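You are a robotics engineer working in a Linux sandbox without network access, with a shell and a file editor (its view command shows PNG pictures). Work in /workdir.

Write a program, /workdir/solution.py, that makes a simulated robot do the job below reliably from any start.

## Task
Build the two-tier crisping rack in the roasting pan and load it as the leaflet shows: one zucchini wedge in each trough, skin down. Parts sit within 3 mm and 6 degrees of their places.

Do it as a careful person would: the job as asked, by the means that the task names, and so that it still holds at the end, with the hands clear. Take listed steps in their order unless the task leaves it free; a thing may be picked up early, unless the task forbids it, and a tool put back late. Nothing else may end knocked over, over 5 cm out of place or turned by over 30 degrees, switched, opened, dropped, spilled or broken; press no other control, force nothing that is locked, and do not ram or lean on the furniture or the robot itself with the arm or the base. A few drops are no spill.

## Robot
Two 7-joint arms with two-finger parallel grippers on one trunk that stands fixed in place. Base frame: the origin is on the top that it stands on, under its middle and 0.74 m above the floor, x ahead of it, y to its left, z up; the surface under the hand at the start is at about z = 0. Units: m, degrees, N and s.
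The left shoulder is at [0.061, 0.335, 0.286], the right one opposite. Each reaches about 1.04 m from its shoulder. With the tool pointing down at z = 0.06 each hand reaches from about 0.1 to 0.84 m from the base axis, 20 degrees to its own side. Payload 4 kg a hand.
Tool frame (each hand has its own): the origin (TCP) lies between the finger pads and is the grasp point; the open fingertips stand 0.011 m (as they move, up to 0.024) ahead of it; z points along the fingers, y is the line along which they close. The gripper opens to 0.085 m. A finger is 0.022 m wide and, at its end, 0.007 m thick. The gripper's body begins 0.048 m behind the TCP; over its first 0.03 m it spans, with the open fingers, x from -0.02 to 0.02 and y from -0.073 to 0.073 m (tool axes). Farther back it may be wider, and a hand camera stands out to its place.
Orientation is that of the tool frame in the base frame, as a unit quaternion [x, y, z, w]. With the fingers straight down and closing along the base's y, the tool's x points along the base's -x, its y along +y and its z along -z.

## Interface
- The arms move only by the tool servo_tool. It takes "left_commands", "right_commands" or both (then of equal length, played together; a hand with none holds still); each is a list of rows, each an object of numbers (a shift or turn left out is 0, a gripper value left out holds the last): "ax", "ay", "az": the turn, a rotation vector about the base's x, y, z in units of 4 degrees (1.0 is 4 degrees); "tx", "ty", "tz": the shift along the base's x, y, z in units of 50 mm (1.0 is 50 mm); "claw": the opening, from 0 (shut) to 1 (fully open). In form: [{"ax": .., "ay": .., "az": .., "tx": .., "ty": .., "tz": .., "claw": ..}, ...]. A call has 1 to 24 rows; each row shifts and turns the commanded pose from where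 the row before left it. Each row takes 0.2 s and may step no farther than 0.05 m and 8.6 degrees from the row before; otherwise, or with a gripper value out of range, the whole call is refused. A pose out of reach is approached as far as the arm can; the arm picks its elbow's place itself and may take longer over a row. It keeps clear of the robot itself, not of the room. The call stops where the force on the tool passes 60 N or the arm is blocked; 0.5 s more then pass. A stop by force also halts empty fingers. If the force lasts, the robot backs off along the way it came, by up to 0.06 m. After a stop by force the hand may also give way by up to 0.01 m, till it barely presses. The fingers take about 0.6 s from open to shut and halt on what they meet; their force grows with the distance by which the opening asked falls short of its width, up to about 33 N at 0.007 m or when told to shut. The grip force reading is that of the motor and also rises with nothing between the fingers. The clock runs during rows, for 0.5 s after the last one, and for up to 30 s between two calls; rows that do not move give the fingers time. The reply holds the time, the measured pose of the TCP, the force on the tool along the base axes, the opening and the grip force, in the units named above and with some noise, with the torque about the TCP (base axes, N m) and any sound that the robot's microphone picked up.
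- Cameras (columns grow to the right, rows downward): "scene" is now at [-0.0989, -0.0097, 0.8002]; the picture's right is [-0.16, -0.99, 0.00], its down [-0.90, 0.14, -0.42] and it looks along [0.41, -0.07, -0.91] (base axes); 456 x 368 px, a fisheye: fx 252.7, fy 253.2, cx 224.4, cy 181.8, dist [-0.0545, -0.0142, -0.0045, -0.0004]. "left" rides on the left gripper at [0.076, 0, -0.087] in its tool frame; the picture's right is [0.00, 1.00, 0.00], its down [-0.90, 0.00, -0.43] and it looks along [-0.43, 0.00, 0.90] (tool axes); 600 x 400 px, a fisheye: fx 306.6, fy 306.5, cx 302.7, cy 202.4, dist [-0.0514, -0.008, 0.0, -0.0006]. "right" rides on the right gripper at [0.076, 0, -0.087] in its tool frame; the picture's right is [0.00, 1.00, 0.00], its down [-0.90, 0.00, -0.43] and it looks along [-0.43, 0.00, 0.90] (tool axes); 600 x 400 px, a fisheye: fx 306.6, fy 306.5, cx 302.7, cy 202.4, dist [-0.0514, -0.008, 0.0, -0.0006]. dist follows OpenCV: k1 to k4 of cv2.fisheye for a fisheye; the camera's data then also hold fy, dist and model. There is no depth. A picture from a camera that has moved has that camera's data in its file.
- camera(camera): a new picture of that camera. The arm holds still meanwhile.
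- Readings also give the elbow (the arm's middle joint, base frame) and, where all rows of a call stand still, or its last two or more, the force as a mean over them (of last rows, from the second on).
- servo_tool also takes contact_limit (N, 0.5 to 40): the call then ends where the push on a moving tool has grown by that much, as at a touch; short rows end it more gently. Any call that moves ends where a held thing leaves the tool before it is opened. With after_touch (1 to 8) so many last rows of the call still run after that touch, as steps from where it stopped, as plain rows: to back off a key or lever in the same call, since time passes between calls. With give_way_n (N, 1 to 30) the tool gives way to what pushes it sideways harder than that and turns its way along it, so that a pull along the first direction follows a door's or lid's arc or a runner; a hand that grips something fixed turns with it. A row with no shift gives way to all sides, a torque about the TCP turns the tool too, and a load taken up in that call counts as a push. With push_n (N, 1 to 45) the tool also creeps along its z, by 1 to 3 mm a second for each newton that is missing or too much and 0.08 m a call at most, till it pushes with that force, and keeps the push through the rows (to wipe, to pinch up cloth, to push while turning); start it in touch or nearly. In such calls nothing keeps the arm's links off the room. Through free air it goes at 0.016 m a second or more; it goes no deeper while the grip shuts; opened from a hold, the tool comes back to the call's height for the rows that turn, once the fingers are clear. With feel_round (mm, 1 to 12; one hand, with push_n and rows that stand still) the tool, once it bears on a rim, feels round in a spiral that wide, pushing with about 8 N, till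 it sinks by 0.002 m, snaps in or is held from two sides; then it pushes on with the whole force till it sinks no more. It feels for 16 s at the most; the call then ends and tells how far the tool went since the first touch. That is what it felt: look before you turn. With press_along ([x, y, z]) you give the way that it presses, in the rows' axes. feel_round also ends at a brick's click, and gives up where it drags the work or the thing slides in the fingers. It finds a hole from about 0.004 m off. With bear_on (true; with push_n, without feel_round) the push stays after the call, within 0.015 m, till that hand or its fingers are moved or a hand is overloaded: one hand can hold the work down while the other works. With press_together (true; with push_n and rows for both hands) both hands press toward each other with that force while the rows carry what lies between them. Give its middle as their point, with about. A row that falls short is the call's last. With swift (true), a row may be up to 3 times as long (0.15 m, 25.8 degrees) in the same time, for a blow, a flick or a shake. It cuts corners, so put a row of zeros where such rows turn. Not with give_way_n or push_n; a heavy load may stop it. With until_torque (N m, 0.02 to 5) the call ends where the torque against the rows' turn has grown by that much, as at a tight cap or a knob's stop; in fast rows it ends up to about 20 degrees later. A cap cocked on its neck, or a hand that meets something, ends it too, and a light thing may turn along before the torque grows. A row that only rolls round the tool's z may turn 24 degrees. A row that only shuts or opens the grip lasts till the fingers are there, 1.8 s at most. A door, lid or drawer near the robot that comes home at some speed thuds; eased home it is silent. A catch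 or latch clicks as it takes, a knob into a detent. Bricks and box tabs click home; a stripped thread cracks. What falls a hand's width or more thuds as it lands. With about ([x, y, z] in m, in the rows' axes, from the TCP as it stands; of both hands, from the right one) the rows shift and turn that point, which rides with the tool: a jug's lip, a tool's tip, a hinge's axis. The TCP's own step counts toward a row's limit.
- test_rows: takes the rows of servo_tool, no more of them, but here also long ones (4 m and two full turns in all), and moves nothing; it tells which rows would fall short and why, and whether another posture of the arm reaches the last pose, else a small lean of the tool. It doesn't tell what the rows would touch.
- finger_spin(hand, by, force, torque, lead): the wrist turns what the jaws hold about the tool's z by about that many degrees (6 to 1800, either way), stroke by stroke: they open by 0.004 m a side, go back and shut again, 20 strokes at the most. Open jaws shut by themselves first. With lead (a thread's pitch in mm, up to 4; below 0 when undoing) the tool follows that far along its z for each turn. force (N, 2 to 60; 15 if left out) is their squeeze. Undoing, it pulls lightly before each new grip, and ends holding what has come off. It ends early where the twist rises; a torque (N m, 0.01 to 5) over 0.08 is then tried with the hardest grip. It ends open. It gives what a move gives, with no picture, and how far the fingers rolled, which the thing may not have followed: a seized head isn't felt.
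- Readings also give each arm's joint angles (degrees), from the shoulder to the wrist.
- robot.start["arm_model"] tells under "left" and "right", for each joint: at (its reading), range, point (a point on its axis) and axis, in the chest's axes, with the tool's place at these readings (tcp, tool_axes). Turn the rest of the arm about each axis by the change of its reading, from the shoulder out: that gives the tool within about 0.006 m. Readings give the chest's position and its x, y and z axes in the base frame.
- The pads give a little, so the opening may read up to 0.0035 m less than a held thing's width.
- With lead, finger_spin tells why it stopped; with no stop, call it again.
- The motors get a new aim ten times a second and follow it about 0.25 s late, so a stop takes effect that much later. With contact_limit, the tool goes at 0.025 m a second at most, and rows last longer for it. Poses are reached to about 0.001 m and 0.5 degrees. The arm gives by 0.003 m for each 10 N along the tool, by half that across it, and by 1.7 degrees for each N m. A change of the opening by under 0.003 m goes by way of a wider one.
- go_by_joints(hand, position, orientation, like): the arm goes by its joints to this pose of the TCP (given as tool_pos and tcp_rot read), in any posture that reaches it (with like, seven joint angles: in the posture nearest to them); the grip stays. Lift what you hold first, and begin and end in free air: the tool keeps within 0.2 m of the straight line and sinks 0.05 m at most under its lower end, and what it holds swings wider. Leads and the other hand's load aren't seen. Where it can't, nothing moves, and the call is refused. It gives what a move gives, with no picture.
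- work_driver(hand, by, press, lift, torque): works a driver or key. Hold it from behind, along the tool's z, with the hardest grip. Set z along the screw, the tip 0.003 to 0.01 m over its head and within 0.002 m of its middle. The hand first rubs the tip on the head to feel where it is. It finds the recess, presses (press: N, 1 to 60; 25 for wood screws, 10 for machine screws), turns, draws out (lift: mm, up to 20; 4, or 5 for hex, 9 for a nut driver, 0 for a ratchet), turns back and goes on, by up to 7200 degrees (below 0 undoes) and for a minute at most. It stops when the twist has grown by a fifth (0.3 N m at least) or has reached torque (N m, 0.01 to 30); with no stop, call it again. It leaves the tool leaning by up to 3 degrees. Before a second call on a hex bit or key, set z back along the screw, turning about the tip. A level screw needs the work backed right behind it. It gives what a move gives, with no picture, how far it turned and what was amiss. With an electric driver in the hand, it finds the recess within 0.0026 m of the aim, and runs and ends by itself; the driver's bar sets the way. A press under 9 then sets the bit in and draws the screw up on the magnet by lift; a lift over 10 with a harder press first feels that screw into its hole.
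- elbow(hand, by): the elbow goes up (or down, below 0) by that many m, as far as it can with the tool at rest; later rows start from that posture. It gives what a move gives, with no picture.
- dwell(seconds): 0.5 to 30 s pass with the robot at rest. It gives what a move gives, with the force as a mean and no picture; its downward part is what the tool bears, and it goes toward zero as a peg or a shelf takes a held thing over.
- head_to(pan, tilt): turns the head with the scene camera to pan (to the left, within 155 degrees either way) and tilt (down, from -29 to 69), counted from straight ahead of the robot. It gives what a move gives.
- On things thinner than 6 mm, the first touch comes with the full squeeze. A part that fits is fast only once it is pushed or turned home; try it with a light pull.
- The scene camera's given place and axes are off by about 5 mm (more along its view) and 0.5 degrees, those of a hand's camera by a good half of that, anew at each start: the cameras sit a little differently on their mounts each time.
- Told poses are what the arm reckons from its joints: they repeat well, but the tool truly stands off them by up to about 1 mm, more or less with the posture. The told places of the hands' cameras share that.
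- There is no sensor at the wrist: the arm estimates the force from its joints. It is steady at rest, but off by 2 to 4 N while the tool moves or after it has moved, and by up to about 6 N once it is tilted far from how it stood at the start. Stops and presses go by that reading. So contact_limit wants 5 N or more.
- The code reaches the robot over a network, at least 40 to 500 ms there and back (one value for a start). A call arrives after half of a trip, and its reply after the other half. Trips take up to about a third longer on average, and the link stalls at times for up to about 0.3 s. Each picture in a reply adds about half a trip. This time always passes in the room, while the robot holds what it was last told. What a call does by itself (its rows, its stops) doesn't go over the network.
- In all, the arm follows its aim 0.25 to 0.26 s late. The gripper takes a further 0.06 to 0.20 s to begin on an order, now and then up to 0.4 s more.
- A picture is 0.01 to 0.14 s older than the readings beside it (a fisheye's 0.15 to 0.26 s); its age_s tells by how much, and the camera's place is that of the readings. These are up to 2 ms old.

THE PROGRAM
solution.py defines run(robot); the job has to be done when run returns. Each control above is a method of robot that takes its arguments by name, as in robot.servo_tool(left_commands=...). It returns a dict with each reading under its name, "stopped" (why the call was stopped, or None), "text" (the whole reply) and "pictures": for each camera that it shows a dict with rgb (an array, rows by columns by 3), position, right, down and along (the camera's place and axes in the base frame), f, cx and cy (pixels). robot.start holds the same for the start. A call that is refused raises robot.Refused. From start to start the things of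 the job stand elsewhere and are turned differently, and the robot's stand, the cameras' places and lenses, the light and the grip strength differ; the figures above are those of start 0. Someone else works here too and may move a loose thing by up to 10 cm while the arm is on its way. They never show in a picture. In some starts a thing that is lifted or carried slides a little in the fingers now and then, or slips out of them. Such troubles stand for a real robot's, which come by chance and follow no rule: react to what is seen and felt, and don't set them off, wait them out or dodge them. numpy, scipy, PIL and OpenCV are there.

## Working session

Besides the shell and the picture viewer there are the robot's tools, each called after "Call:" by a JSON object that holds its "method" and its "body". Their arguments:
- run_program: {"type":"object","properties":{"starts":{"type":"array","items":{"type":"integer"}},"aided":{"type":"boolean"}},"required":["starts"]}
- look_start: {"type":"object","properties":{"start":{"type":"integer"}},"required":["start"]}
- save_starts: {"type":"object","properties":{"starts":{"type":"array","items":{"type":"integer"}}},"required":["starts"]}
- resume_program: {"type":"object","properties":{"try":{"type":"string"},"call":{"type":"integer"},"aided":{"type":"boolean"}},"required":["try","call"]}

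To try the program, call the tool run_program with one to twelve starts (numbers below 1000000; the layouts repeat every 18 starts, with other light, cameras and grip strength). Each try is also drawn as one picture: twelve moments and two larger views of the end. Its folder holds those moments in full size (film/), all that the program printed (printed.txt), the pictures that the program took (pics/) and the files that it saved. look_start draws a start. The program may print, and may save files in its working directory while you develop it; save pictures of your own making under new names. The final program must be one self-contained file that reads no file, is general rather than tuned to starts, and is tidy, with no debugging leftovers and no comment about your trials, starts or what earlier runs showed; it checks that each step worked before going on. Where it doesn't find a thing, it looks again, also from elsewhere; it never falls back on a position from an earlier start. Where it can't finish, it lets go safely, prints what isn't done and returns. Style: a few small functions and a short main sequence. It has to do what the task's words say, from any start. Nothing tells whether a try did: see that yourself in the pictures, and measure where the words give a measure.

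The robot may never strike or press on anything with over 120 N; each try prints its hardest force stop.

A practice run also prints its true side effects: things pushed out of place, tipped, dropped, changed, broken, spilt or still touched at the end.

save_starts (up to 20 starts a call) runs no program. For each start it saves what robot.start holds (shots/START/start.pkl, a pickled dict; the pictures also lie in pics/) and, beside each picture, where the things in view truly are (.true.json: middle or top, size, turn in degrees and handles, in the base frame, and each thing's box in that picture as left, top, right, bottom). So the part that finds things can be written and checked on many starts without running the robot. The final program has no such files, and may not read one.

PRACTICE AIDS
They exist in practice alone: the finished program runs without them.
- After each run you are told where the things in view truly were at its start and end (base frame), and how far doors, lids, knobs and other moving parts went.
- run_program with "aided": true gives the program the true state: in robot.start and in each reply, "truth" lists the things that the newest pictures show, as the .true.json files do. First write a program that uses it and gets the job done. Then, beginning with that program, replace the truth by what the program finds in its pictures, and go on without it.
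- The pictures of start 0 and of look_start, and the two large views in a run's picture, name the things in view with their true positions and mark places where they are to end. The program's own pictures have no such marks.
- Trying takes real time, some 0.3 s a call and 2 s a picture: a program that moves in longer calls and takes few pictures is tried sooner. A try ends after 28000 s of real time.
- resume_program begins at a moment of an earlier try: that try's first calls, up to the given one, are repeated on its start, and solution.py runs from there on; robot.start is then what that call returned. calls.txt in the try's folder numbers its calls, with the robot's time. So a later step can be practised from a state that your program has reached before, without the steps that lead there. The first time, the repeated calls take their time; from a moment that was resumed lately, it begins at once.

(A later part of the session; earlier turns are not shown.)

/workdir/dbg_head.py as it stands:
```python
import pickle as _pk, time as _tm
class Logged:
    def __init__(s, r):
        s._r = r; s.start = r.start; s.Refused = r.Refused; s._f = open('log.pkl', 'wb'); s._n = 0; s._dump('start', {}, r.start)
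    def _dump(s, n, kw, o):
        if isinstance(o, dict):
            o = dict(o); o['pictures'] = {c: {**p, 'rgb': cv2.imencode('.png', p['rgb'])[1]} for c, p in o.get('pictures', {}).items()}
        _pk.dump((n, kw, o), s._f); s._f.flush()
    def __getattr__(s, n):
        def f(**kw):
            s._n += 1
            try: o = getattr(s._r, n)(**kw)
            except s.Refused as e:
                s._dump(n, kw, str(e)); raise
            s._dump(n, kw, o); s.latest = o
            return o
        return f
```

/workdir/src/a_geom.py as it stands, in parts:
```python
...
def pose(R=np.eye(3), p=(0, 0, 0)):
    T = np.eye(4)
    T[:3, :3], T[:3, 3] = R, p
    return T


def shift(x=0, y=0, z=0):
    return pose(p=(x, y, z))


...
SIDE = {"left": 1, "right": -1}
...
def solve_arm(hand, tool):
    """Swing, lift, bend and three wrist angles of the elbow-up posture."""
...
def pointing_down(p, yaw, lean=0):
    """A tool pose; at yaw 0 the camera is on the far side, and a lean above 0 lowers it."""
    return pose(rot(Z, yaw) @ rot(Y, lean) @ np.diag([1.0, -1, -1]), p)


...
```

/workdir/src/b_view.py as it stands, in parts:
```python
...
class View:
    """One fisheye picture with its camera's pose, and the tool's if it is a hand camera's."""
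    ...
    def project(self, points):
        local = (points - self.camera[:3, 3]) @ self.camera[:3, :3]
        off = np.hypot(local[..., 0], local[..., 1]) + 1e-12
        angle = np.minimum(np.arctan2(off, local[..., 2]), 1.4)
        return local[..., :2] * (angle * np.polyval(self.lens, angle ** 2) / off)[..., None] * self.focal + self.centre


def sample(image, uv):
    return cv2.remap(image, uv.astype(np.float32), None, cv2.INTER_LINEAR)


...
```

View /workdir/v/a.png

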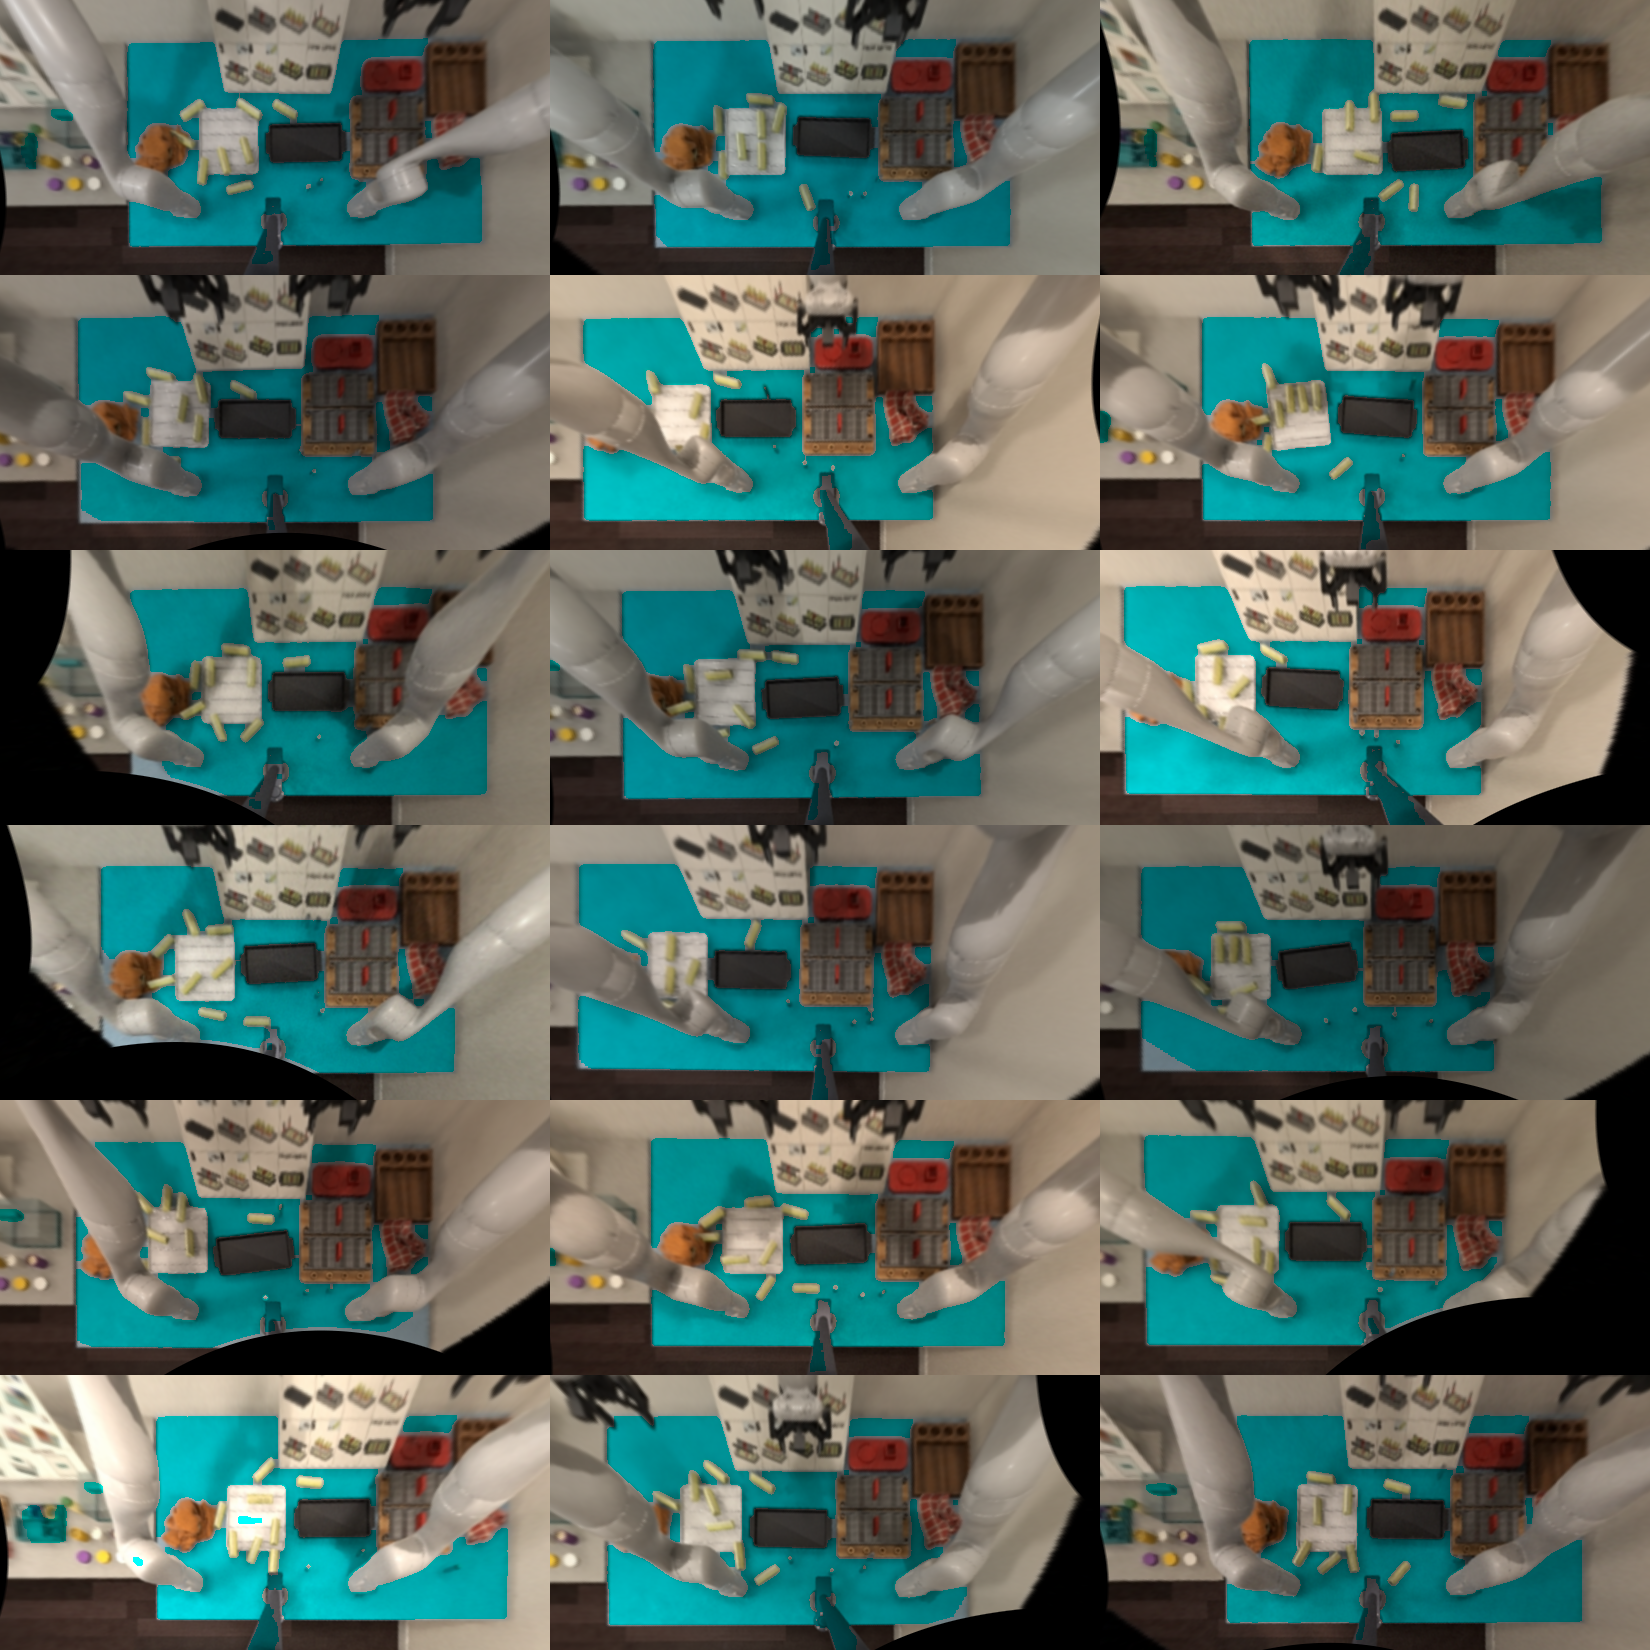

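```bash
cd /workdir && cat > col.py <<'E'


def camera_pose(picture):
    axes = np.array([picture[k] for k in ("right", "down", "along")]).T
    return pose(Rotation.from_matrix(axes).as_matrix(), picture["position"])

def grid_(xs, ys, z):
    return np.stack(np.broadcast_arrays(xs[:, None], ys[None], float(z)), -1)

def find_mat(view):
    xs, ys = np.arange(-0.2, 0.9, 0.004), np.arange(-1.1, 1.1, 0.004)
    uv = view.project(grid_(xs, ys, 0))
    blue = sample(cv2.GaussianBlur(view.blue, (0, 0), 1), uv)
    seen = (sample(view.clear, uv) > 0.99) & (sample(view.colour, uv)[..., 2] > 40)
    mat = cv2.morphologyEx(np.uint8(seen & (blue > np.percentile(blue[seen], 90) - 7)), cv2.MORPH_OPEN, np.ones((5, 5)))
    _, labels, stats, _ = cv2.connectedComponentsWithStats(mat)
    i, j = np.nonzero(mat & (stats[labels, cv2.CC_STAT_AREA] > 1500))
    return np.array([xs[i.min()], ys[j.min()]]), np.array([xs[i.max()], ys[j.max()]])

class Arm:
    def __init__(self, robot, hand):
        self.robot, self.hand = robot, hand
        self.read(robot.start)
    def read(self, reply):
        self.o=reply
        self.tool = pose(Rotation.from_quat(reply[self.hand + "_tcp_rot"]).as_matrix(), reply[self.hand + "_tool_pos"])
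    def go(self, T):
        q, s = solve_arm(self.hand, T), SIDE[self.hand]
        like=[-s*q[0], q[1], 0, q[2], s*q[3], q[4], s*q[5]]
        self.read(self.robot.go_by_joints(hand=self.hand, position=T[:3, 3].tolist(), orientation=Rotation.from_matrix(T[:3, :3]).as_quat().tolist(), like=[float(v) for v in like]))
        d=np.array(self.o[self.hand+'_joint angles'])-like
        if self.o['stopped'] or abs(d).max()>25: print(self.hand,T[:3,3].round(2),self.o['stopped'],d.round())
    def look(self):
        self.read(self.robot.dwell(seconds=0.5)); self.robot.camera(camera=self.hand)

def run(robot):
    r = Logged(robot); A = {h: Arm(r, h) for h in SIDE}
    r.head_to(pan=0, tilt=68)
    low, high = find_mat(View(r.camera(camera='scene')['pictures']['scene']))
    print('mat',low.round(3),high.round(3))
    park = {h: pointing_down([0.27, np.clip(0.6*s, low[1]+0.17, high[1]), 0.33], 0) for h, s in SIDE.items()}
    order=sorted(SIDE,key=lambda h:-SIDE[h]*A[h].tool[1,3])
    for h in order: A[h].go(park[h])
    ys = np.linspace(low[1]+0.2, high[1]-0.2, 8)
    for h, s in SIDE.items():
        for y in sorted([y for y in ys if y*s > -0.05],key=lambda y:-y*s):
            A[h].go(pointing_down([0.3, y, 0.25], -90*s)); A[h].look()
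        A[h].go(park[h])
    print('t',r.latest['t'])
    if EXTRA:
        tray=[t for t in r.start['truth'] if t['name']=='roasting pan'][0]['centre']
        c=np.array([0.418,round(tray[1]/0.025)*0.025-0.325,0.03])
        for h,s in SIDE.items():
            if h=='left' and c[1]<-0.15: continue
            for yaw,lean,d in [(0,0,0.1),(0,0,0.17),(70,0,0.12),(70,20,0.12),(70,-25,0.14),(-70,0,0.12),(-70,20,0.12),(-70,-25,0.14),(0,-25,0.12),(130*s*-1,0,0.12)]:
                T=pointing_down(c,yaw,lean)@shift(z=-d)
                try: A[h].go(T); A[h].look()
                except r.Refused as e: print(e)
            A[h].go(pointing_down([0.42, 0.15*s, 0.3], 0))
            A[h].go(pointing_down([0.25, 0.0, 0.2], 0,15))
            for w in (0.07,0.055,0.04,0.025,0.012,0.085):
                r.servo_tool(**{h+'_commands':[{'claw':w/0.085}]+[{}]*3}); A[h].look()
            A[h].go(park[h])
E
(cat src/a_geom.py src/b_view.py dbg_head.py col.py; echo "EXTRA=False") > solution.py && python -c "import solution"
```

```text
(no output)
```

Call:
{"method": "run_program", "body": {"starts": [36,37,38,39,41,42,43,45,48,49,50,51], "aided": true}}

```text
start 36: the program ran to its end; ended at 61 s after 33 calls; force stops 0; side effects: none; picture: runs/007_start36/film.png
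truly, at the start (base frame, m): roasting pan middle [0.308, -0.127, 0.012], turned -89.0 degrees; trough tray middle [0.28, -0.45, 0.036], turned -90.0 degrees; zucchini wedge middle [0.201, 0.275, 0.029], turned 83.0 degrees; zucchini wedge middle [0.141, 0.134, 0.015], turned 13.0 degrees; zucchini wedge middle [0.239, 0.191, 0.029], turned -74.0 degrees; zucchini wedge middle [0.446, -0.051, 0.015], turned -31.0 degrees; trough tray middle [0.418, -0.45, 0.036], turned -90.0 degrees; zucchini wedge middle [0.448, 0.319, 0.015], turned 36.0 degrees; zucchini wedge middle [0.279, 0.103, 0.028], turned -74.0 degrees; zucchini wedge middle [0.328, 0.354, 0.023], turned -31.0 degrees; zucchini wedge middle [0.439, 0.089, 0.03], turned -34.0 degrees; rack post middle [0.202, -0.287, 0.037], turned 118.0 degrees; rack post middle [0.127, -0.131, 0.037], turned 111.0 degrees; rack post middle [0.148, -0.179, 0.037], turned -105.0 degrees; rack post middle [0.144, -0.323, 0.037], turned 140.0 degrees; leaflet middle [0.612, -0.022, 0.133], turned -92.0 degrees
truly, at the end (base frame, m): roasting pan middle [0.308, -0.127, 0.012], turned -89.0 degrees; trough tray middle [0.28, -0.45, 0.036], turned -90.0 degrees; zucchini wedge middle [0.201, 0.275, 0.029], turned 83.0 degrees; zucchini wedge middle [0.141, 0.134, 0.015], turned 13.0 degrees; zucchini wedge middle [0.239, 0.191, 0.029], turned -74.0 degrees; zucchini wedge middle [0.446, -0.051, 0.015], turned -31.0 degrees; trough tray middle [0.418, -0.45, 0.036], turned -90.0 degrees; zucchini wedge middle [0.448, 0.319, 0.015], turned 36.0 degrees; zucchini wedge middle [0.279, 0.103, 0.028], turned -74.0 degrees; zucchini wedge middle [0.328, 0.354, 0.023], turned -31.0 degrees; zucchini wedge middle [0.439,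 0.089, 0.03], turned -34.0 degrees; rack post middle [0.202, -0.287, 0.037], turned 118.0 degrees; rack post middle [0.127, -0.131, 0.037], turned 111.0 degrees; rack post middle [0.148, -0.179, 0.037], turned -105.0 degrees; rack post middle [0.144, -0.323, 0.037], turned 140.0 degrees; carrier cover middle [0.375, 0.73, 0.053], turned -90.0 degrees
mat [-0.2   -0.816] [0.736 0.596]
t 60.9

start 37: the program ran to its end; ended at 58 s after 30 calls; force stops 0; side effects: none; picture: runs/007_start37/film.png
truly, at the start (base frame, m): roasting pan middle [0.333, -0.029, 0.012], turned -92.0 degrees; trough tray middle [0.28, -0.35, 0.036], turned -90.0 degrees; zucchini wedge middle [0.229, 0.405, 0.015], turned 90.0 degrees; zucchini wedge middle [0.298, 0.327, 0.027], turned 97.0 degrees; zucchini wedge middle [0.259, 0.248, 0.028], turned -89.0 degrees; zucchini wedge middle [0.403, 0.182, 0.029], turned 73.0 degrees; trough tray middle [0.418, -0.35, 0.036], turned -90.0 degrees; zucchini wedge middle [0.405, 0.423, 0.015], turned -89.0 degrees; zucchini wedge middle [0.488, 0.253, 0.015], turned -6.0 degrees; zucchini wedge middle [0.378, 0.25, 0.028], turned -87.0 degrees; zucchini wedge middle [0.104, 0.075, 0.015], turned 111.0 degrees; rack post middle [0.107, -0.091, 0.037], turned -179.0 degrees; rack post middle [0.105, -0.143, 0.037], turned -78.0 degrees; rack post middle [0.108, -0.46, 0.037], turned -107.0 degrees; rack post middle [0.168, -0.199, 0.037], turned -129.0 degrees; leaflet middle [0.61, -0.025, 0.133], turned -90.0 degrees
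truly, at the end (base frame, m): roasting pan middle [0.333, -0.029, 0.012], turned -92.0 degrees; trough tray middle [0.28, -0.35, 0.036], turned -90.0 degrees; zucchini wedge middle [0.229, 0.405, 0.015], turned 90.0 degrees; zucchini wedge middle [0.298, 0.327, 0.027], turned 97.0 degrees; zucchini wedge middle [0.259, 0.248, 0.028], turned -89.0 degrees; zucchini wedge middle [0.403, 0.182, 0.029], turned 73.0 degrees; trough tray middle [0.418, -0.35, 0.036], turned -90.0 degrees; zucchini wedge middle [0.405, 0.423, 0.015], turned -89.0 degrees; zucchini wedge middle [0.488, 0.253, 0.015], turned -6.0 degrees; zucchini wedge middle [0.378, 0.25, 0.028], turned -87.0 degrees; zucchini wedge middle [0.104, 0.075, 0.015], turned 111.0 degrees; rack post middle [0.107, -0.091, 0.037], turned -179.0 degrees; rack post middle [0.105, -0.143, 0.037], turned -78.0 degrees; rack post middle [0.108, -0.46, 0.037], turned -107.0 degrees; rack post middle [0.168, -0.199, 0.037], turned -129.0 degrees; orange t-shirt middle [0.282, 0.536, 0.032], its own corners (two of the hem, then the upper outer ends) [[0.361, 0.54, 0.001], [0.289, 0.532, 0.001], [0.233, 0.634, 0.001], [0.337, 0.459, 0.001]], the middle of its top edge [0.198, 0.559, 0.005], 20% lying open
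mat [-0.2   -0.716] [0.744 0.692]
t 58.2

start 38: the program ran to its end; ended at 75 s after 33 calls; force stops 0; side effects: none; picture: runs/007_start38/film.png
truly, at the start (base frame, m): roasting pan middle [0.276, -0.219, 0.012], turned -87.0 degrees; trough tray middle [0.28, -0.55, 0.036], turned -90.0 degrees; zucchini wedge middle [0.407, 0.083, 0.028], turned -91.0 degrees; zucchini wedge middle [0.097, -0.167, 0.015], turned 87.0 degrees; zucchini wedge middle [0.439, -0.012, 0.029], turned -88.0 degrees; zucchini wedge middle [0.127, -0.076, 0.015], turned 37.0 degrees; trough tray middle [0.418, -0.55, 0.036], turned -90.0 degrees; zucchini wedge middle [0.257, 0.016, 0.022], turned -17.0 degrees; zucchini wedge middle [0.421, -0.129, 0.015], turned 2.0 degrees; zucchini wedge middle [0.253, 0.213, 0.015], turned -98.0 degrees; zucchini wedge middle [0.475, -0.321, 0.015], turned 171.0 degrees; rack post middle [0.267, -0.712, 0.037], turned 54.0 degrees; rack post middle [0.123, -0.605, 0.037], turned 4.0 degrees; rack post middle [0.129, -0.644, 0.037], turned -114.0 degrees; rack post middle [0.149, -0.402, 0.037], turned 42.0 degrees; leaflet middle [0.61, -0.225, 0.133], turned -90.0 degrees
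truly, at the end (base frame, m): roasting pan middle [0.276, -0.219, 0.012], turned -87.0 degrees; trough tray middle [0.28, -0.55, 0.036], turned -90.0 degrees; zucchini wedge middle [0.407, 0.083, 0.028], turned -91.0 degrees; zucchini wedge middle [0.097, -0.167, 0.015], turned 87.0 degrees; zucchini wedge middle [0.439, -0.012, 0.029], turned -88.0 degrees; zucchini wedge middle [0.127, -0.076, 0.015], turned 37.0 degrees; trough tray middle [0.418, -0.55, 0.036], turned -90.0 degrees; zucchini wedge middle [0.257, 0.016, 0.022], turned -17.0 degrees; zucchini wedge middle [0.421, -0.129, 0.015], turned 2.0 degrees; zucchini wedge middle [0.253, 0.213, 0.015], turned -98.0 degrees; zucchini wedge middle [0.475, -0.321, 0.015], turned 171.0 degrees; rack post middle [0.267, -0.712, 0.037], turned 54.0 degrees; rack post middle [0.123, -0.605, 0.037], turned 4.0 degrees; rack post middle [0.129, -0.644, 0.037], turned -114.0 degrees; rack post middle [0.149, -0.402, 0.037], turned 42.0 degrees; carrier cover middle [0.375, 0.63, 0.053], turned -90.0 degrees
mat [-0.2  -0.92] [0.74  1.088]
left [0.3  0.2  0.25] None [-33.   1. -33.  -1.   0.  -0.   1.]
t 75.3

start 39: the program ran to its end; ended at 58 s after 33 calls; force stops 0; side effects: none; picture: runs/007_start39/film.png
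truly, at the start (base frame, m): roasting pan middle [0.31, 0.075, 0.012], turned -90.0 degrees; trough tray middle [0.28, -0.25, 0.036], turned -90.0 degrees; zucchini wedge middle [0.267, 0.507, 0.015], turned -92.0 degrees; zucchini wedge middle [0.351, 0.358, 0.028], turned 80.0 degrees; zucchini wedge middle [0.156, 0.423, 0.015], turned -7.0 degrees; zucchini wedge middle [0.274, 0.298, 0.028], turned -96.0 degrees; trough tray middle [0.418, -0.25, 0.036], turned -90.0 degrees; zucchini wedge middle [0.492, 0.445, 0.015], turned 166.0 degrees; zucchini wedge middle [0.394, 0.532, 0.022], turned -21.0 degrees; zucchini wedge middle [0.426, 0.285, 0.028], turned 103.0 degrees; zucchini wedge middle [0.431, 0.121, 0.015], turned 153.0 degrees; rack post middle [0.098, -0.145, 0.037], turned 25.0 degrees; rack post middle [0.166, -0.305, 0.037], turned 81.0 degrees; rack post middle [0.147, -0.396, 0.009], turned 70.0 degrees; rack post middle [0.18, -0.098, 0.037], turned -78.0 degrees; leaflet middle [0.611, 0.098, 0.133], turned -89.0 degrees
truly, at the end (base frame, m): roasting pan middle [0.31, 0.075, 0.012], turned -90.0 degrees; trough tray middle [0.28, -0.25, 0.036], turned -90.0 degrees; zucchini wedge middle [0.267, 0.507, 0.015], turned -92.0 degrees; zucchini wedge middle [0.351, 0.358, 0.028], turned 80.0 degrees; zucchini wedge middle [0.156, 0.423, 0.015], turned -7.0 degrees; zucchini wedge middle [0.274, 0.298, 0.028], turned -96.0 degrees; trough tray middle [0.418, -0.25, 0.036], turned -90.0 degrees; zucchini wedge middle [0.492, 0.445, 0.015], turned 166.0 degrees; zucchini wedge middle [0.394, 0.532, 0.022], turned -21.0 degrees; zucchini wedge middle [0.426, 0.285, 0.028], turned 103.0 degrees; zucchini wedge middle [0.431, 0.121, 0.015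], turned 153.0 degrees; rack post middle [0.098, -0.145, 0.037], turned 25.0 degrees; rack post middle [0.166, -0.305, 0.037], turned 81.0 degrees; rack post middle [0.147, -0.396, 0.009], turned 70.0 degrees; rack post middle [0.18, -0.098, 0.037], turned -78.0 degrees; orange t-shirt middle [0.282, 0.636, 0.032], its own corners (two of the hem, then the upper outer ends) [[0.361, 0.64, 0.001], [0.289, 0.632, 0.001], [0.233, 0.734, 0.001], [0.337, 0.559, 0.001]], the middle of its top edge [0.198, 0.659, 0.005], 20% lying open
mat [-0.2   -0.612] [0.724 0.784]
t 58.0

start 41: the program ran to its end; ended at 76 s after 33 calls; force stops 0; side effects: none; picture: runs/007_start41/film.png
truly, at the start (base frame, m): roasting pan middle [0.319, -0.021, 0.012], turned -94.0 degrees; trough tray middle [0.28, -0.35, 0.036], turned -90.0 degrees; zucchini wedge middle [0.302, 0.454, 0.025], turned 12.0 degrees; zucchini wedge middle [0.477, 0.406, 0.023], turned -69.0 degrees; zucchini wedge middle [0.2, 0.42, 0.015], turned 81.0 degrees; zucchini wedge middle [0.119, 0.125, 0.015], turned -139.0 degrees; trough tray middle [0.418, -0.35, 0.036], turned -90.0 degrees; zucchini wedge middle [0.326, 0.364, 0.028], turned -85.0 degrees; zucchini wedge middle [0.386, 0.321, 0.028], turned -87.0 degrees; zucchini wedge middle [0.387, 0.272, 0.028], turned -80.0 degrees; zucchini wedge middle [0.396, 0.218, 0.028], turned -85.0 degrees; rack post middle [0.11, -0.471, 0.037], turned 38.0 degrees; rack post middle [0.432, -0.157, 0.037], turned -148.0 degrees; rack post middle [0.151, -0.118, 0.037], turned 72.0 degrees; rack post middle [0.11, -0.419, 0.037], turned -33.0 degrees; draining platter middle [0.326, 0.29, 0.008], turned -83.0 degrees
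truly, at the end (base frame, m): roasting pan middle [0.319, -0.021, 0.012], turned -94.0 degrees; trough tray middle [0.28, -0.35, 0.036], turned -90.0 degrees; zucchini wedge middle [0.302, 0.454, 0.025], turned 12.0 degrees; zucchini wedge middle [0.477, 0.406, 0.023], turned -69.0 degrees; zucchini wedge middle [0.2, 0.42, 0.015], turned 81.0 degrees; zucchini wedge middle [0.119, 0.125, 0.015], turned -139.0 degrees; trough tray middle [0.418, -0.35, 0.036], turned -90.0 degrees; zucchini wedge middle [0.326, 0.364, 0.028], turned -85.0 degrees; zucchini wedge middle [0.386, 0.321, 0.028], turned -87.0 degrees; zucchini wedge middle [0.387, 0.272, 0.028], turned -80.0 degrees; zucchini wedge middle [0.396, 0.218, 0.028], turned -85.0 degrees; rack post middle [0.11, -0.471, 0.037], turned 38.0 degrees; rack post middle [0.432, -0.157, 0.037], turned -148.0 degrees; rack post middle [0.151, -0.118, 0.037], turned 72.0 degrees; rack post middle [0.11, -0.419, 0.037], turned -33.0 degrees; orange t-shirt middle [0.279, 0.536, 0.032], its own corners (two of the hem, then the upper outer ends) [[0.36, 0.539, 0.001], [0.288, 0.532, 0.001], [0.233, 0.634, 0.001], [0.338, 0.458, 0.001]], the middle of its top edge [0.198, 0.559, 0.005], 20% lying open
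mat [-0.2   -0.724] [0.728 0.68 ]
t 75.4

start 42: the program ran to its end; ended at 72 s after 30 calls; force stops 0; side effects: none; picture: runs/007_start42/film.png
truly, at the start (base frame, m): roasting pan middle [0.31, -0.125, 0.012], turned -90.0 degrees; trough tray middle [0.28, -0.45, 0.036], turned -90.0 degrees; zucchini wedge middle [0.243, 0.324, 0.023], turned -157.0 degrees; zucchini wedge middle [0.169, 0.226, 0.025], turned 108.0 degrees; zucchini wedge middle [0.479, 0.157, 0.015], turned 173.0 degrees; zucchini wedge middle [0.162, 0.096, 0.023], turned 46.0 degrees; trough tray middle [0.418, -0.45, 0.036], turned -90.0 degrees; zucchini wedge middle [0.384, 0.255, 0.028], turned -89.0 degrees; zucchini wedge middle [0.379, 0.321, 0.015], turned 83.0 degrees; zucchini wedge middle [0.432, -0.079, 0.015], turned -174.0 degrees; zucchini wedge middle [0.381, 0.096, 0.028], turned -92.0 degrees; rack post middle [0.125, -0.161, 0.037], turned -169.0 degrees; rack post middle [0.164, -0.345, 0.037], turned 116.0 degrees; rack post middle [0.116, -0.417, 0.037], turned 162.0 degrees; rack post middle [0.199, -0.297, 0.037], turned -88.0 degrees; rack board middle [0.33, -0.45, 0.013], turned -90.0 degrees
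truly, at the end (base frame, m): roasting pan middle [0.31, -0.125, 0.012], turned -90.0 degrees; trough tray middle [0.28, -0.45, 0.036], turned -90.0 degrees; zucchini wedge middle [0.243, 0.324, 0.023], turned -157.0 degrees; zucchini wedge middle [0.169, 0.226, 0.025], turned 108.0 degrees; zucchini wedge middle [0.479, 0.157, 0.015], turned 173.0 degrees; zucchini wedge middle [0.162, 0.096, 0.023], turned 46.0 degrees; trough tray middle [0.418, -0.45, 0.036], turned -90.0 degrees; zucchini wedge middle [0.384, 0.255, 0.028], turned -89.0 degrees; zucchini wedge middle [0.379, 0.321, 0.015], turned 83.0 degrees; zucchini wedge middle [0.432, -0.079, 0.015], turned -174.0 degrees; zucchini wedge middle [0.381, 0.096, 0.028], turned -92.0 degrees; rack post middle [0.125, -0.161, 0.037], turned -169.0 degrees; rack post middle [0.164, -0.345, 0.037], turned 116.0 degrees; rack post middle [0.116, -0.417, 0.037], turned 162.0 degrees; rack post middle [0.199, -0.297, 0.037], turned -88.0 degrees; orange t-shirt middle [0.282, 0.436, 0.032], its own corners (two of the hem, then the upper outer ends) [[0.361, 0.44, 0.001], [0.289, 0.432, 0.001], [0.233, 0.534, 0.001], [0.337, 0.359, 0.001]], the middle of its top edge [0.198, 0.459, 0.005], 20% lying open
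mat [-0.2   -0.844] [0.74  0.576]
t 71.4

start 43: the program ran to its end; ended at 58 s after 33 calls; force stops 0; side effects: none; picture: runs/007_start43/film.png
truly, at the start (base frame, m): roasting pan middle [0.294, 0.073, 0.012], turned -87.0 degrees; trough tray middle [0.28, -0.25, 0.036], turned -90.0 degrees; zucchini wedge middle [0.372, 0.515, 0.015], turned 98.0 degrees; zucchini wedge middle [0.117, 0.22, 0.015], turned -155.0 degrees; zucchini wedge middle [0.387, 0.396, 0.02], turned -176.0 degrees; zucchini wedge middle [0.223, 0.299, 0.028], turned 131.0 degrees; trough tray middle [0.418, -0.25, 0.036], turned -90.0 degrees; zucchini wedge middle [0.16, 0.415, 0.015], turned 10.0 degrees; zucchini wedge middle [0.26, 0.542, 0.023], turned -167.0 degrees; zucchini wedge middle [0.467, 0.268, 0.015], turned 179.0 degrees; zucchini wedge middle [0.458, 0.141, 0.015], turned 172.0 degrees; rack post middle [0.186, -0.411, 0.037], turned 113.0 degrees; rack post middle [0.144, -0.347, 0.037], turned -144.0 degrees; rack post middle [0.183, -0.104, 0.037], turned 147.0 degrees; rack post middle [0.109, -0.053, 0.037], turned -173.0 degrees; leaflet middle [0.61, 0.075, 0.133], turned -90.0 degrees
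truly, at the end (base frame, m): roasting pan middle [0.294, 0.073, 0.012], turned -87.0 degrees; trough tray middle [0.28, -0.25, 0.036], turned -90.0 degrees; zucchini wedge middle [0.372, 0.515, 0.015], turned 98.0 degrees; zucchini wedge middle [0.117, 0.22, 0.015], turned -155.0 degrees; zucchini wedge middle [0.387, 0.396, 0.02], turned -176.0 degrees; zucchini wedge middle [0.223, 0.299, 0.028], turned 131.0 degrees; trough tray middle [0.418, -0.25, 0.036], turned -90.0 degrees; zucchini wedge middle [0.16, 0.415, 0.015], turned 10.0 degrees; zucchini wedge middle [0.26, 0.542, 0.023], turned -167.0 degrees; zucchini wedge middle [0.467, 0.268, 0.015], turned 179.0 degrees; zucchini wedge middle [0.458, 0.141, 0.015], turned 172.0 degrees; rack post middle [0.186, -0.411, 0.037], turned 113.0 degrees; rack post middle [0.144, -0.347, 0.037], turned -144.0 degrees; rack post middle [0.183, -0.104, 0.037], turned 147.0 degrees; rack post middle [0.109, -0.053, 0.037], turned -173.0 degrees; orange t-shirt middle [0.283, 0.636, 0.032], its own corners (two of the hem, then the upper outer ends) [[0.361, 0.64, 0.001], [0.289, 0.632, 0.001], [0.233, 0.734, 0.001], [0.338, 0.559, 0.001]], the middle of its top edge [0.198, 0.658, 0.006], 21% lying open
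mat [-0.2  -0.62] [0.74  0.788]
t 57.7

start 45: the program ran to its end; ended at 63 s after 33 calls; force stops 0; side effects: none; picture: runs/007_start45/film.png
truly, at the start (base frame, m): roasting pan middle [0.336, -0.032, 0.012], turned -87.0 degrees; trough tray middle [0.28, -0.35, 0.036], turned -90.0 degrees; zucchini wedge middle [0.259, 0.32, 0.028], turned -131.0 degrees; zucchini wedge middle [0.143, 0.238, 0.015], turned 169.0 degrees; zucchini wedge middle [0.318, 0.199, 0.028], turned 43.0 degrees; zucchini wedge middle [0.114, 0.062, 0.015], turned -1.0 degrees; trough tray middle [0.418, -0.35, 0.036], turned -90.0 degrees; zucchini wedge middle [0.269, 0.436, 0.017], turned 17.0 degrees; zucchini wedge middle [0.492, 0.318, 0.022], turned -67.0 degrees; zucchini wedge middle [0.472, 0.208, 0.015], turned 6.0 degrees; zucchini wedge middle [0.408, 0.432, 0.015], turned -134.0 degrees; rack post middle [0.485, -0.133, 0.037], turned -10.0 degrees; rack post middle [0.477, -0.171, 0.037], turned 9.0 degrees; rack post middle [0.141, -0.185, 0.037], turned 64.0 degrees; rack post middle [0.208, -0.17, 0.037], turned 151.0 degrees; leaflet middle [0.613, -0.018, 0.133], turned -91.0 degrees
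truly, at the end (base frame, m): roasting pan middle [0.336, -0.032, 0.012], turned -87.0 degrees; trough tray middle [0.28, -0.35, 0.036], turned -90.0 degrees; zucchini wedge middle [0.259, 0.32, 0.028], turned -131.0 degrees; zucchini wedge middle [0.143, 0.238, 0.015], turned 169.0 degrees; zucchini wedge middle [0.318, 0.199, 0.028], turned 43.0 degrees; zucchini wedge middle [0.114, 0.062, 0.015], turned -1.0 degrees; trough tray middle [0.418, -0.35, 0.036], turned -90.0 degrees; zucchini wedge middle [0.269, 0.436, 0.017], turned 17.0 degrees; zucchini wedge middle [0.492, 0.318, 0.022], turned -67.0 degrees; zucchini wedge middle [0.472, 0.208, 0.015], turned 6.0 degrees; zucchini wedge middle [0.408, 0.432, 0.015], turned -134.0 degrees; rack post middle [0.485, -0.133, 0.037], turned -10.0 degrees; rack post middle [0.477, -0.171, 0.037], turned 9.0 degrees; rack post middle [0.141, -0.185, 0.037], turned 64.0 degrees; rack post middle [0.208, -0.17, 0.037], turned 151.0 degrees; orange t-shirt middle [0.282, 0.536, 0.031], its own corners (two of the hem, then the upper outer ends) [[0.361, 0.54, 0.001], [0.289, 0.532, 0.001], [0.232, 0.634, 0.001], [0.338, 0.459, 0.001]], the middle of its top edge [0.197, 0.559, 0.006], 21% lying open
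mat [-0.2   -0.724] [0.736 0.68 ]
t 63.2

start 48: the program ran to its end; ended at 62 s after 33 calls; force stops 0; side effects: none; picture: runs/007_start48/film.png
truly, at the start (base frame, m): roasting pan middle [0.281, 0.073, 0.012], turned -83.0 degrees; trough tray middle [0.28, -0.25, 0.036], turned -90.0 degrees; zucchini wedge middle [0.348, 0.457, 0.026], turned -22.0 degrees; zucchini wedge middle [0.203, 0.508, 0.015], turned 88.0 degrees; zucchini wedge middle [0.475, 0.507, 0.025], turned 131.0 degrees; zucchini wedge middle [0.318, 0.324, 0.028], turned 94.0 degrees; trough tray middle [0.418, -0.25, 0.036], turned -90.0 degrees; zucchini wedge middle [0.323, 0.554, 0.018], turned 103.0 degrees; zucchini wedge middle [0.492, 0.414, 0.024], turned -90.0 degrees; zucchini wedge middle [0.424, 0.047, 0.015], turned -3.0 degrees; zucchini wedge middle [0.452, 0.356, 0.029], turned -96.0 degrees; rack post middle [0.125, -0.127, 0.037], turned -4.0 degrees; rack post middle [0.436, -0.03, 0.037], turned -115.0 degrees; rack post middle [0.098, 0.028, 0.037], turned -109.0 degrees; rack post middle [0.133, -0.217, 0.037], turned -33.0 degrees; leaflet middle [0.602, 0.082, 0.133], turned -91.0 degrees
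truly, at the end (base frame, m): roasting pan middle [0.281, 0.073, 0.012], turned -83.0 degrees; trough tray middle [0.28, -0.25, 0.036], turned -90.0 degrees; zucchini wedge middle [0.348, 0.457, 0.026], turned -22.0 degrees; zucchini wedge middle [0.203, 0.508, 0.015], turned 88.0 degrees; zucchini wedge middle [0.475, 0.507, 0.025], turned 131.0 degrees; zucchini wedge middle [0.318, 0.324, 0.028], turned 94.0 degrees; trough tray middle [0.418, -0.25, 0.036], turned -90.0 degrees; zucchini wedge middle [0.323, 0.554, 0.018], turned 103.0 degrees; zucchini wedge middle [0.492, 0.414, 0.024], turned -90.0 degrees; zucchini wedge middle [0.424, 0.047, 0.015], turned -3.0 degrees; zucchini wedge middle [0.452, 0.356, 0.029], turned -96.0 degrees; rack post middle [0.125, -0.127, 0.037], turned -4.0 degrees; rack post middle [0.436, -0.03, 0.037], turned -115.0 degrees; rack post middle [0.098, 0.028, 0.037], turned -109.0 degrees; rack post middle [0.133, -0.217, 0.037], turned -33.0 degrees; orange t-shirt middle [0.282, 0.636, 0.032], its own corners (two of the hem, then the upper outer ends) [[0.361, 0.641, 0.001], [0.289, 0.632, 0.001], [0.232, 0.734, 0.001], [0.337, 0.56, 0.001]], the middle of its top edge [0.197, 0.659, 0.005], 20% lying open
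mat [-0.2  -0.62] [0.724 0.796]
t 61.5

start 49: the program ran to its end; ended at 59 s after 30 calls; force stops 0; side effects: none; picture: runs/007_start49/film.png
truly, at the start (base frame, m): roasting pan middle [0.304, -0.03, 0.012], turned -88.0 degrees; trough tray middle [0.28, -0.35, 0.036], turned -90.0 degrees; zucchini wedge middle [0.139, 0.067, 0.015], turned -1.0 degrees; zucchini wedge middle [0.331, 0.452, 0.027], turned 176.0 degrees; zucchini wedge middle [0.473, 0.253, 0.015], turned 7.0 degrees; zucchini wedge middle [0.434, 0.11, 0.022], turned 170.0 degrees; trough tray middle [0.418, -0.35, 0.036], turned -90.0 degrees; zucchini wedge middle [0.246, 0.339, 0.025], turned -173.0 degrees; zucchini wedge middle [0.407, 0.43, 0.023], turned -152.0 degrees; zucchini wedge middle [0.14, 0.228, 0.015], turned 56.0 degrees; zucchini wedge middle [0.27, 0.216, 0.028], turned -120.0 degrees; rack post middle [0.127, -0.046, 0.037], turned -148.0 degrees; rack post middle [0.101, -0.146, 0.037], turned 125.0 degrees; rack post middle [0.121, -0.441, 0.037], turned 123.0 degrees; rack post middle [0.11, -0.223, 0.037], turned 12.0 degrees; draining platter middle [0.32, 0.275, 0.008], turned -90.0 degrees
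truly, at the end (base frame, m): roasting pan middle [0.304, -0.03, 0.012], turned -88.0 degrees; trough tray middle [0.28, -0.35, 0.036], turned -90.0 degrees; zucchini wedge middle [0.139, 0.067, 0.015], turned -1.0 degrees; zucchini wedge middle [0.331, 0.452, 0.027], turned 176.0 degrees; zucchini wedge middle [0.473, 0.253, 0.015], turned 7.0 degrees; zucchini wedge middle [0.434, 0.11, 0.022], turned 170.0 degrees; trough tray middle [0.418, -0.35, 0.036], turned -90.0 degrees; zucchini wedge middle [0.246, 0.339, 0.025], turned -173.0 degrees; zucchini wedge middle [0.407, 0.43, 0.023], turned -152.0 degrees; zucchini wedge middle [0.14, 0.228, 0.015], turned 56.0 degrees; zucchini wedge middle [0.27, 0.216, 0.028], turned -120.0 degrees; rack post middle [0.127, -0.046, 0.037], turned -148.0 degrees; rack post middle [0.101, -0.146, 0.037], turned 125.0 degrees; rack post middle [0.121, -0.441, 0.037], turned 123.0 degrees; rack post middle [0.11, -0.223, 0.037], turned 12.0 degrees; orange t-shirt middle [0.282, 0.535, 0.031], its own corners (two of the hem, then the upper outer ends) [[0.361, 0.539, 0.001], [0.288, 0.532, 0.001], [0.232, 0.634, 0.001], [0.338, 0.456, 0.001]], the middle of its top edge [0.198, 0.558, 0.005], 21% lying open
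mat [-0.2   -0.736] [0.732 0.696]
t 58.9

start 50: the program ran to its end; ended at 70 s after 33 calls; force stops 0; side effects: none; picture: runs/007_start50/film.png
truly, at the start (base frame, m): roasting pan middle [0.31, 0.175, 0.012], turned -90.0 degrees; trough tray middle [0.28, -0.15, 0.036], turned -90.0 degrees; zucchini wedge middle [0.387, 0.455, 0.021], turned -5.0 degrees; zucchini wedge middle [0.271, 0.442, 0.028], turned 91.0 degrees; zucchini wedge middle [0.251, 0.615, 0.015], turned 101.0 degrees; zucchini wedge middle [0.219, 0.394, 0.028], turned -93.0 degrees; trough tray middle [0.418, -0.15, 0.036], turned -90.0 degrees; zucchini wedge middle [0.406, 0.638, 0.022], turned -12.0 degrees; zucchini wedge middle [0.162, 0.564, 0.015], turned 164.0 degrees; zucchini wedge middle [0.446, 0.124, 0.015], turned 136.0 degrees; zucchini wedge middle [0.489, 0.435, 0.023], turned -69.0 degrees; rack post middle [0.115, -0.031, 0.037], turned -145.0 degrees; rack post middle [0.136, -0.238, 0.037], turned -34.0 degrees; rack post middle [0.183, -0.077, 0.049], turned -6.0 degrees; rack post middle [0.208, 0.015, 0.037], turned -42.0 degrees; draining platter middle [0.32, 0.475, 0.008], turned -90.0 degrees
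truly, at the end (base frame, m): roasting pan middle [0.31, 0.175, 0.012], turned -90.0 degrees; trough tray middle [0.28, -0.15, 0.036], turned -90.0 degrees; zucchini wedge middle [0.387, 0.455, 0.021], turned -5.0 degrees; zucchini wedge middle [0.271, 0.442, 0.028], turned 91.0 degrees; zucchini wedge middle [0.251, 0.615, 0.015], turned 101.0 degrees; zucchini wedge middle [0.219, 0.394, 0.028], turned -93.0 degrees; trough tray middle [0.418, -0.15, 0.036], turned -90.0 degrees; zucchini wedge middle [0.406, 0.638, 0.022], turned -12.0 degrees; zucchini wedge middle [0.162, 0.564, 0.015], turned 164.0 degrees; zucchini wedge middle [0.446, 0.124, 0.015], turned 136.0 degrees; zucchini wedge middle [0.489, 0.435, 0.023], turned -69.0 degrees; rack post middle [0.115, -0.031, 0.037], turned -145.0 degrees; rack post middle [0.136, -0.238, 0.037], turned -34.0 degrees; rack post middle [0.183, -0.077, 0.049], turned -6.0 degrees; rack post middle [0.208, 0.015, 0.037], turned -42.0 degrees; red napkin middle [0.298, -0.418, 0.02], its own corners [[0.263, -0.362, 0.001], [0.216, -0.431, 0.003], [0.271, -0.499, 0.016], [0.41, -0.334, 0.024]], 24% lying open
mat [-0.2   -0.512] [0.736 0.896]
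t 70.1

start 51: the program ran to its end; ended at 68 s after 33 calls; force stops 0; side effects: none; picture: runs/007_start51/film.png
truly, at the start (base frame, m): roasting pan middle [0.306, -0.23, 0.012], turned -89.0 degrees; trough tray middle [0.28, -0.55, 0.036], turned -90.0 degrees; zucchini wedge middle [0.133, 0.007, 0.022], turned -95.0 degrees; zucchini wedge middle [0.324, 0.224, 0.015], turned -105.0 degrees; zucchini wedge middle [0.456, -0.136, 0.015], turned 174.0 degrees; zucchini wedge middle [0.252, 0.002, 0.028], turned -95.0 degrees; trough tray middle [0.418, -0.55, 0.036], turned -90.0 degrees; zucchini wedge middle [0.502, 0.048, 0.015], turned 46.0 degrees; zucchini wedge middle [0.383, 0.06, 0.021], turned -1.0 degrees; zucchini wedge middle [0.205, 0.166, 0.029], turned 92.0 degrees; zucchini wedge middle [0.179, 0.082, 0.029], turned 67.0 degrees; rack post middle [0.106, -0.124, 0.037], turned -150.0 degrees; rack post middle [0.103, -0.673, 0.037], turned 66.0 degrees; rack post middle [0.435, -0.375, 0.037], turned 39.0 degrees; rack post middle [0.164, -0.326, 0.037], turned 67.0 degrees; grater base middle [0.57, -0.57, 0.019], turned -90.0 degrees
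truly, at the end (base frame, m): roasting pan middle [0.306, -0.23, 0.012], turned -89.0 degrees; trough tray middle [0.28, -0.55, 0.036], turned -90.0 degrees; zucchini wedge middle [0.133, 0.007, 0.022], turned -95.0 degrees; zucchini wedge middle [0.324, 0.224, 0.015], turned -105.0 degrees; zucchini wedge middle [0.456, -0.136, 0.015], turned 174.0 degrees; zucchini wedge middle [0.252, 0.002, 0.028], turned -95.0 degrees; trough tray middle [0.418, -0.55, 0.036], turned -90.0 degrees; zucchini wedge middle [0.502, 0.048, 0.015], turned 46.0 degrees; zucchini wedge middle [0.383, 0.06, 0.021], turned -1.0 degrees; zucchini wedge middle [0.205, 0.166, 0.029], turned 92.0 degrees; zucchini wedge middle [0.179, 0.082, 0.029], turned 67.0 degrees; rack post middle [0.106, -0.124, 0.037], turned -150.0 degrees; rack post middle [0.103, -0.673, 0.037], turned 66.0 degrees; rack post middle [0.435, -0.375, 0.037], turned 39.0 degrees; rack post middle [0.164, -0.326, 0.037], turned 67.0 degrees; carrier cover middle [0.375, 0.63, 0.053], turned -90.0 degrees
mat [-0.2   -0.924] [0.744 1.064]
left [0.3  0.18 0.25] None [-25.   1. -25.  -1.   0.  -0.  -0.]
t 68.2
```

```bash
cd /workdir && (cat src/a_geom.py src/b_view.py dbg_head.py col.py; echo "EXTRA=True") > solution.py && python -c "import solution"
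```

```text
(no output)
```

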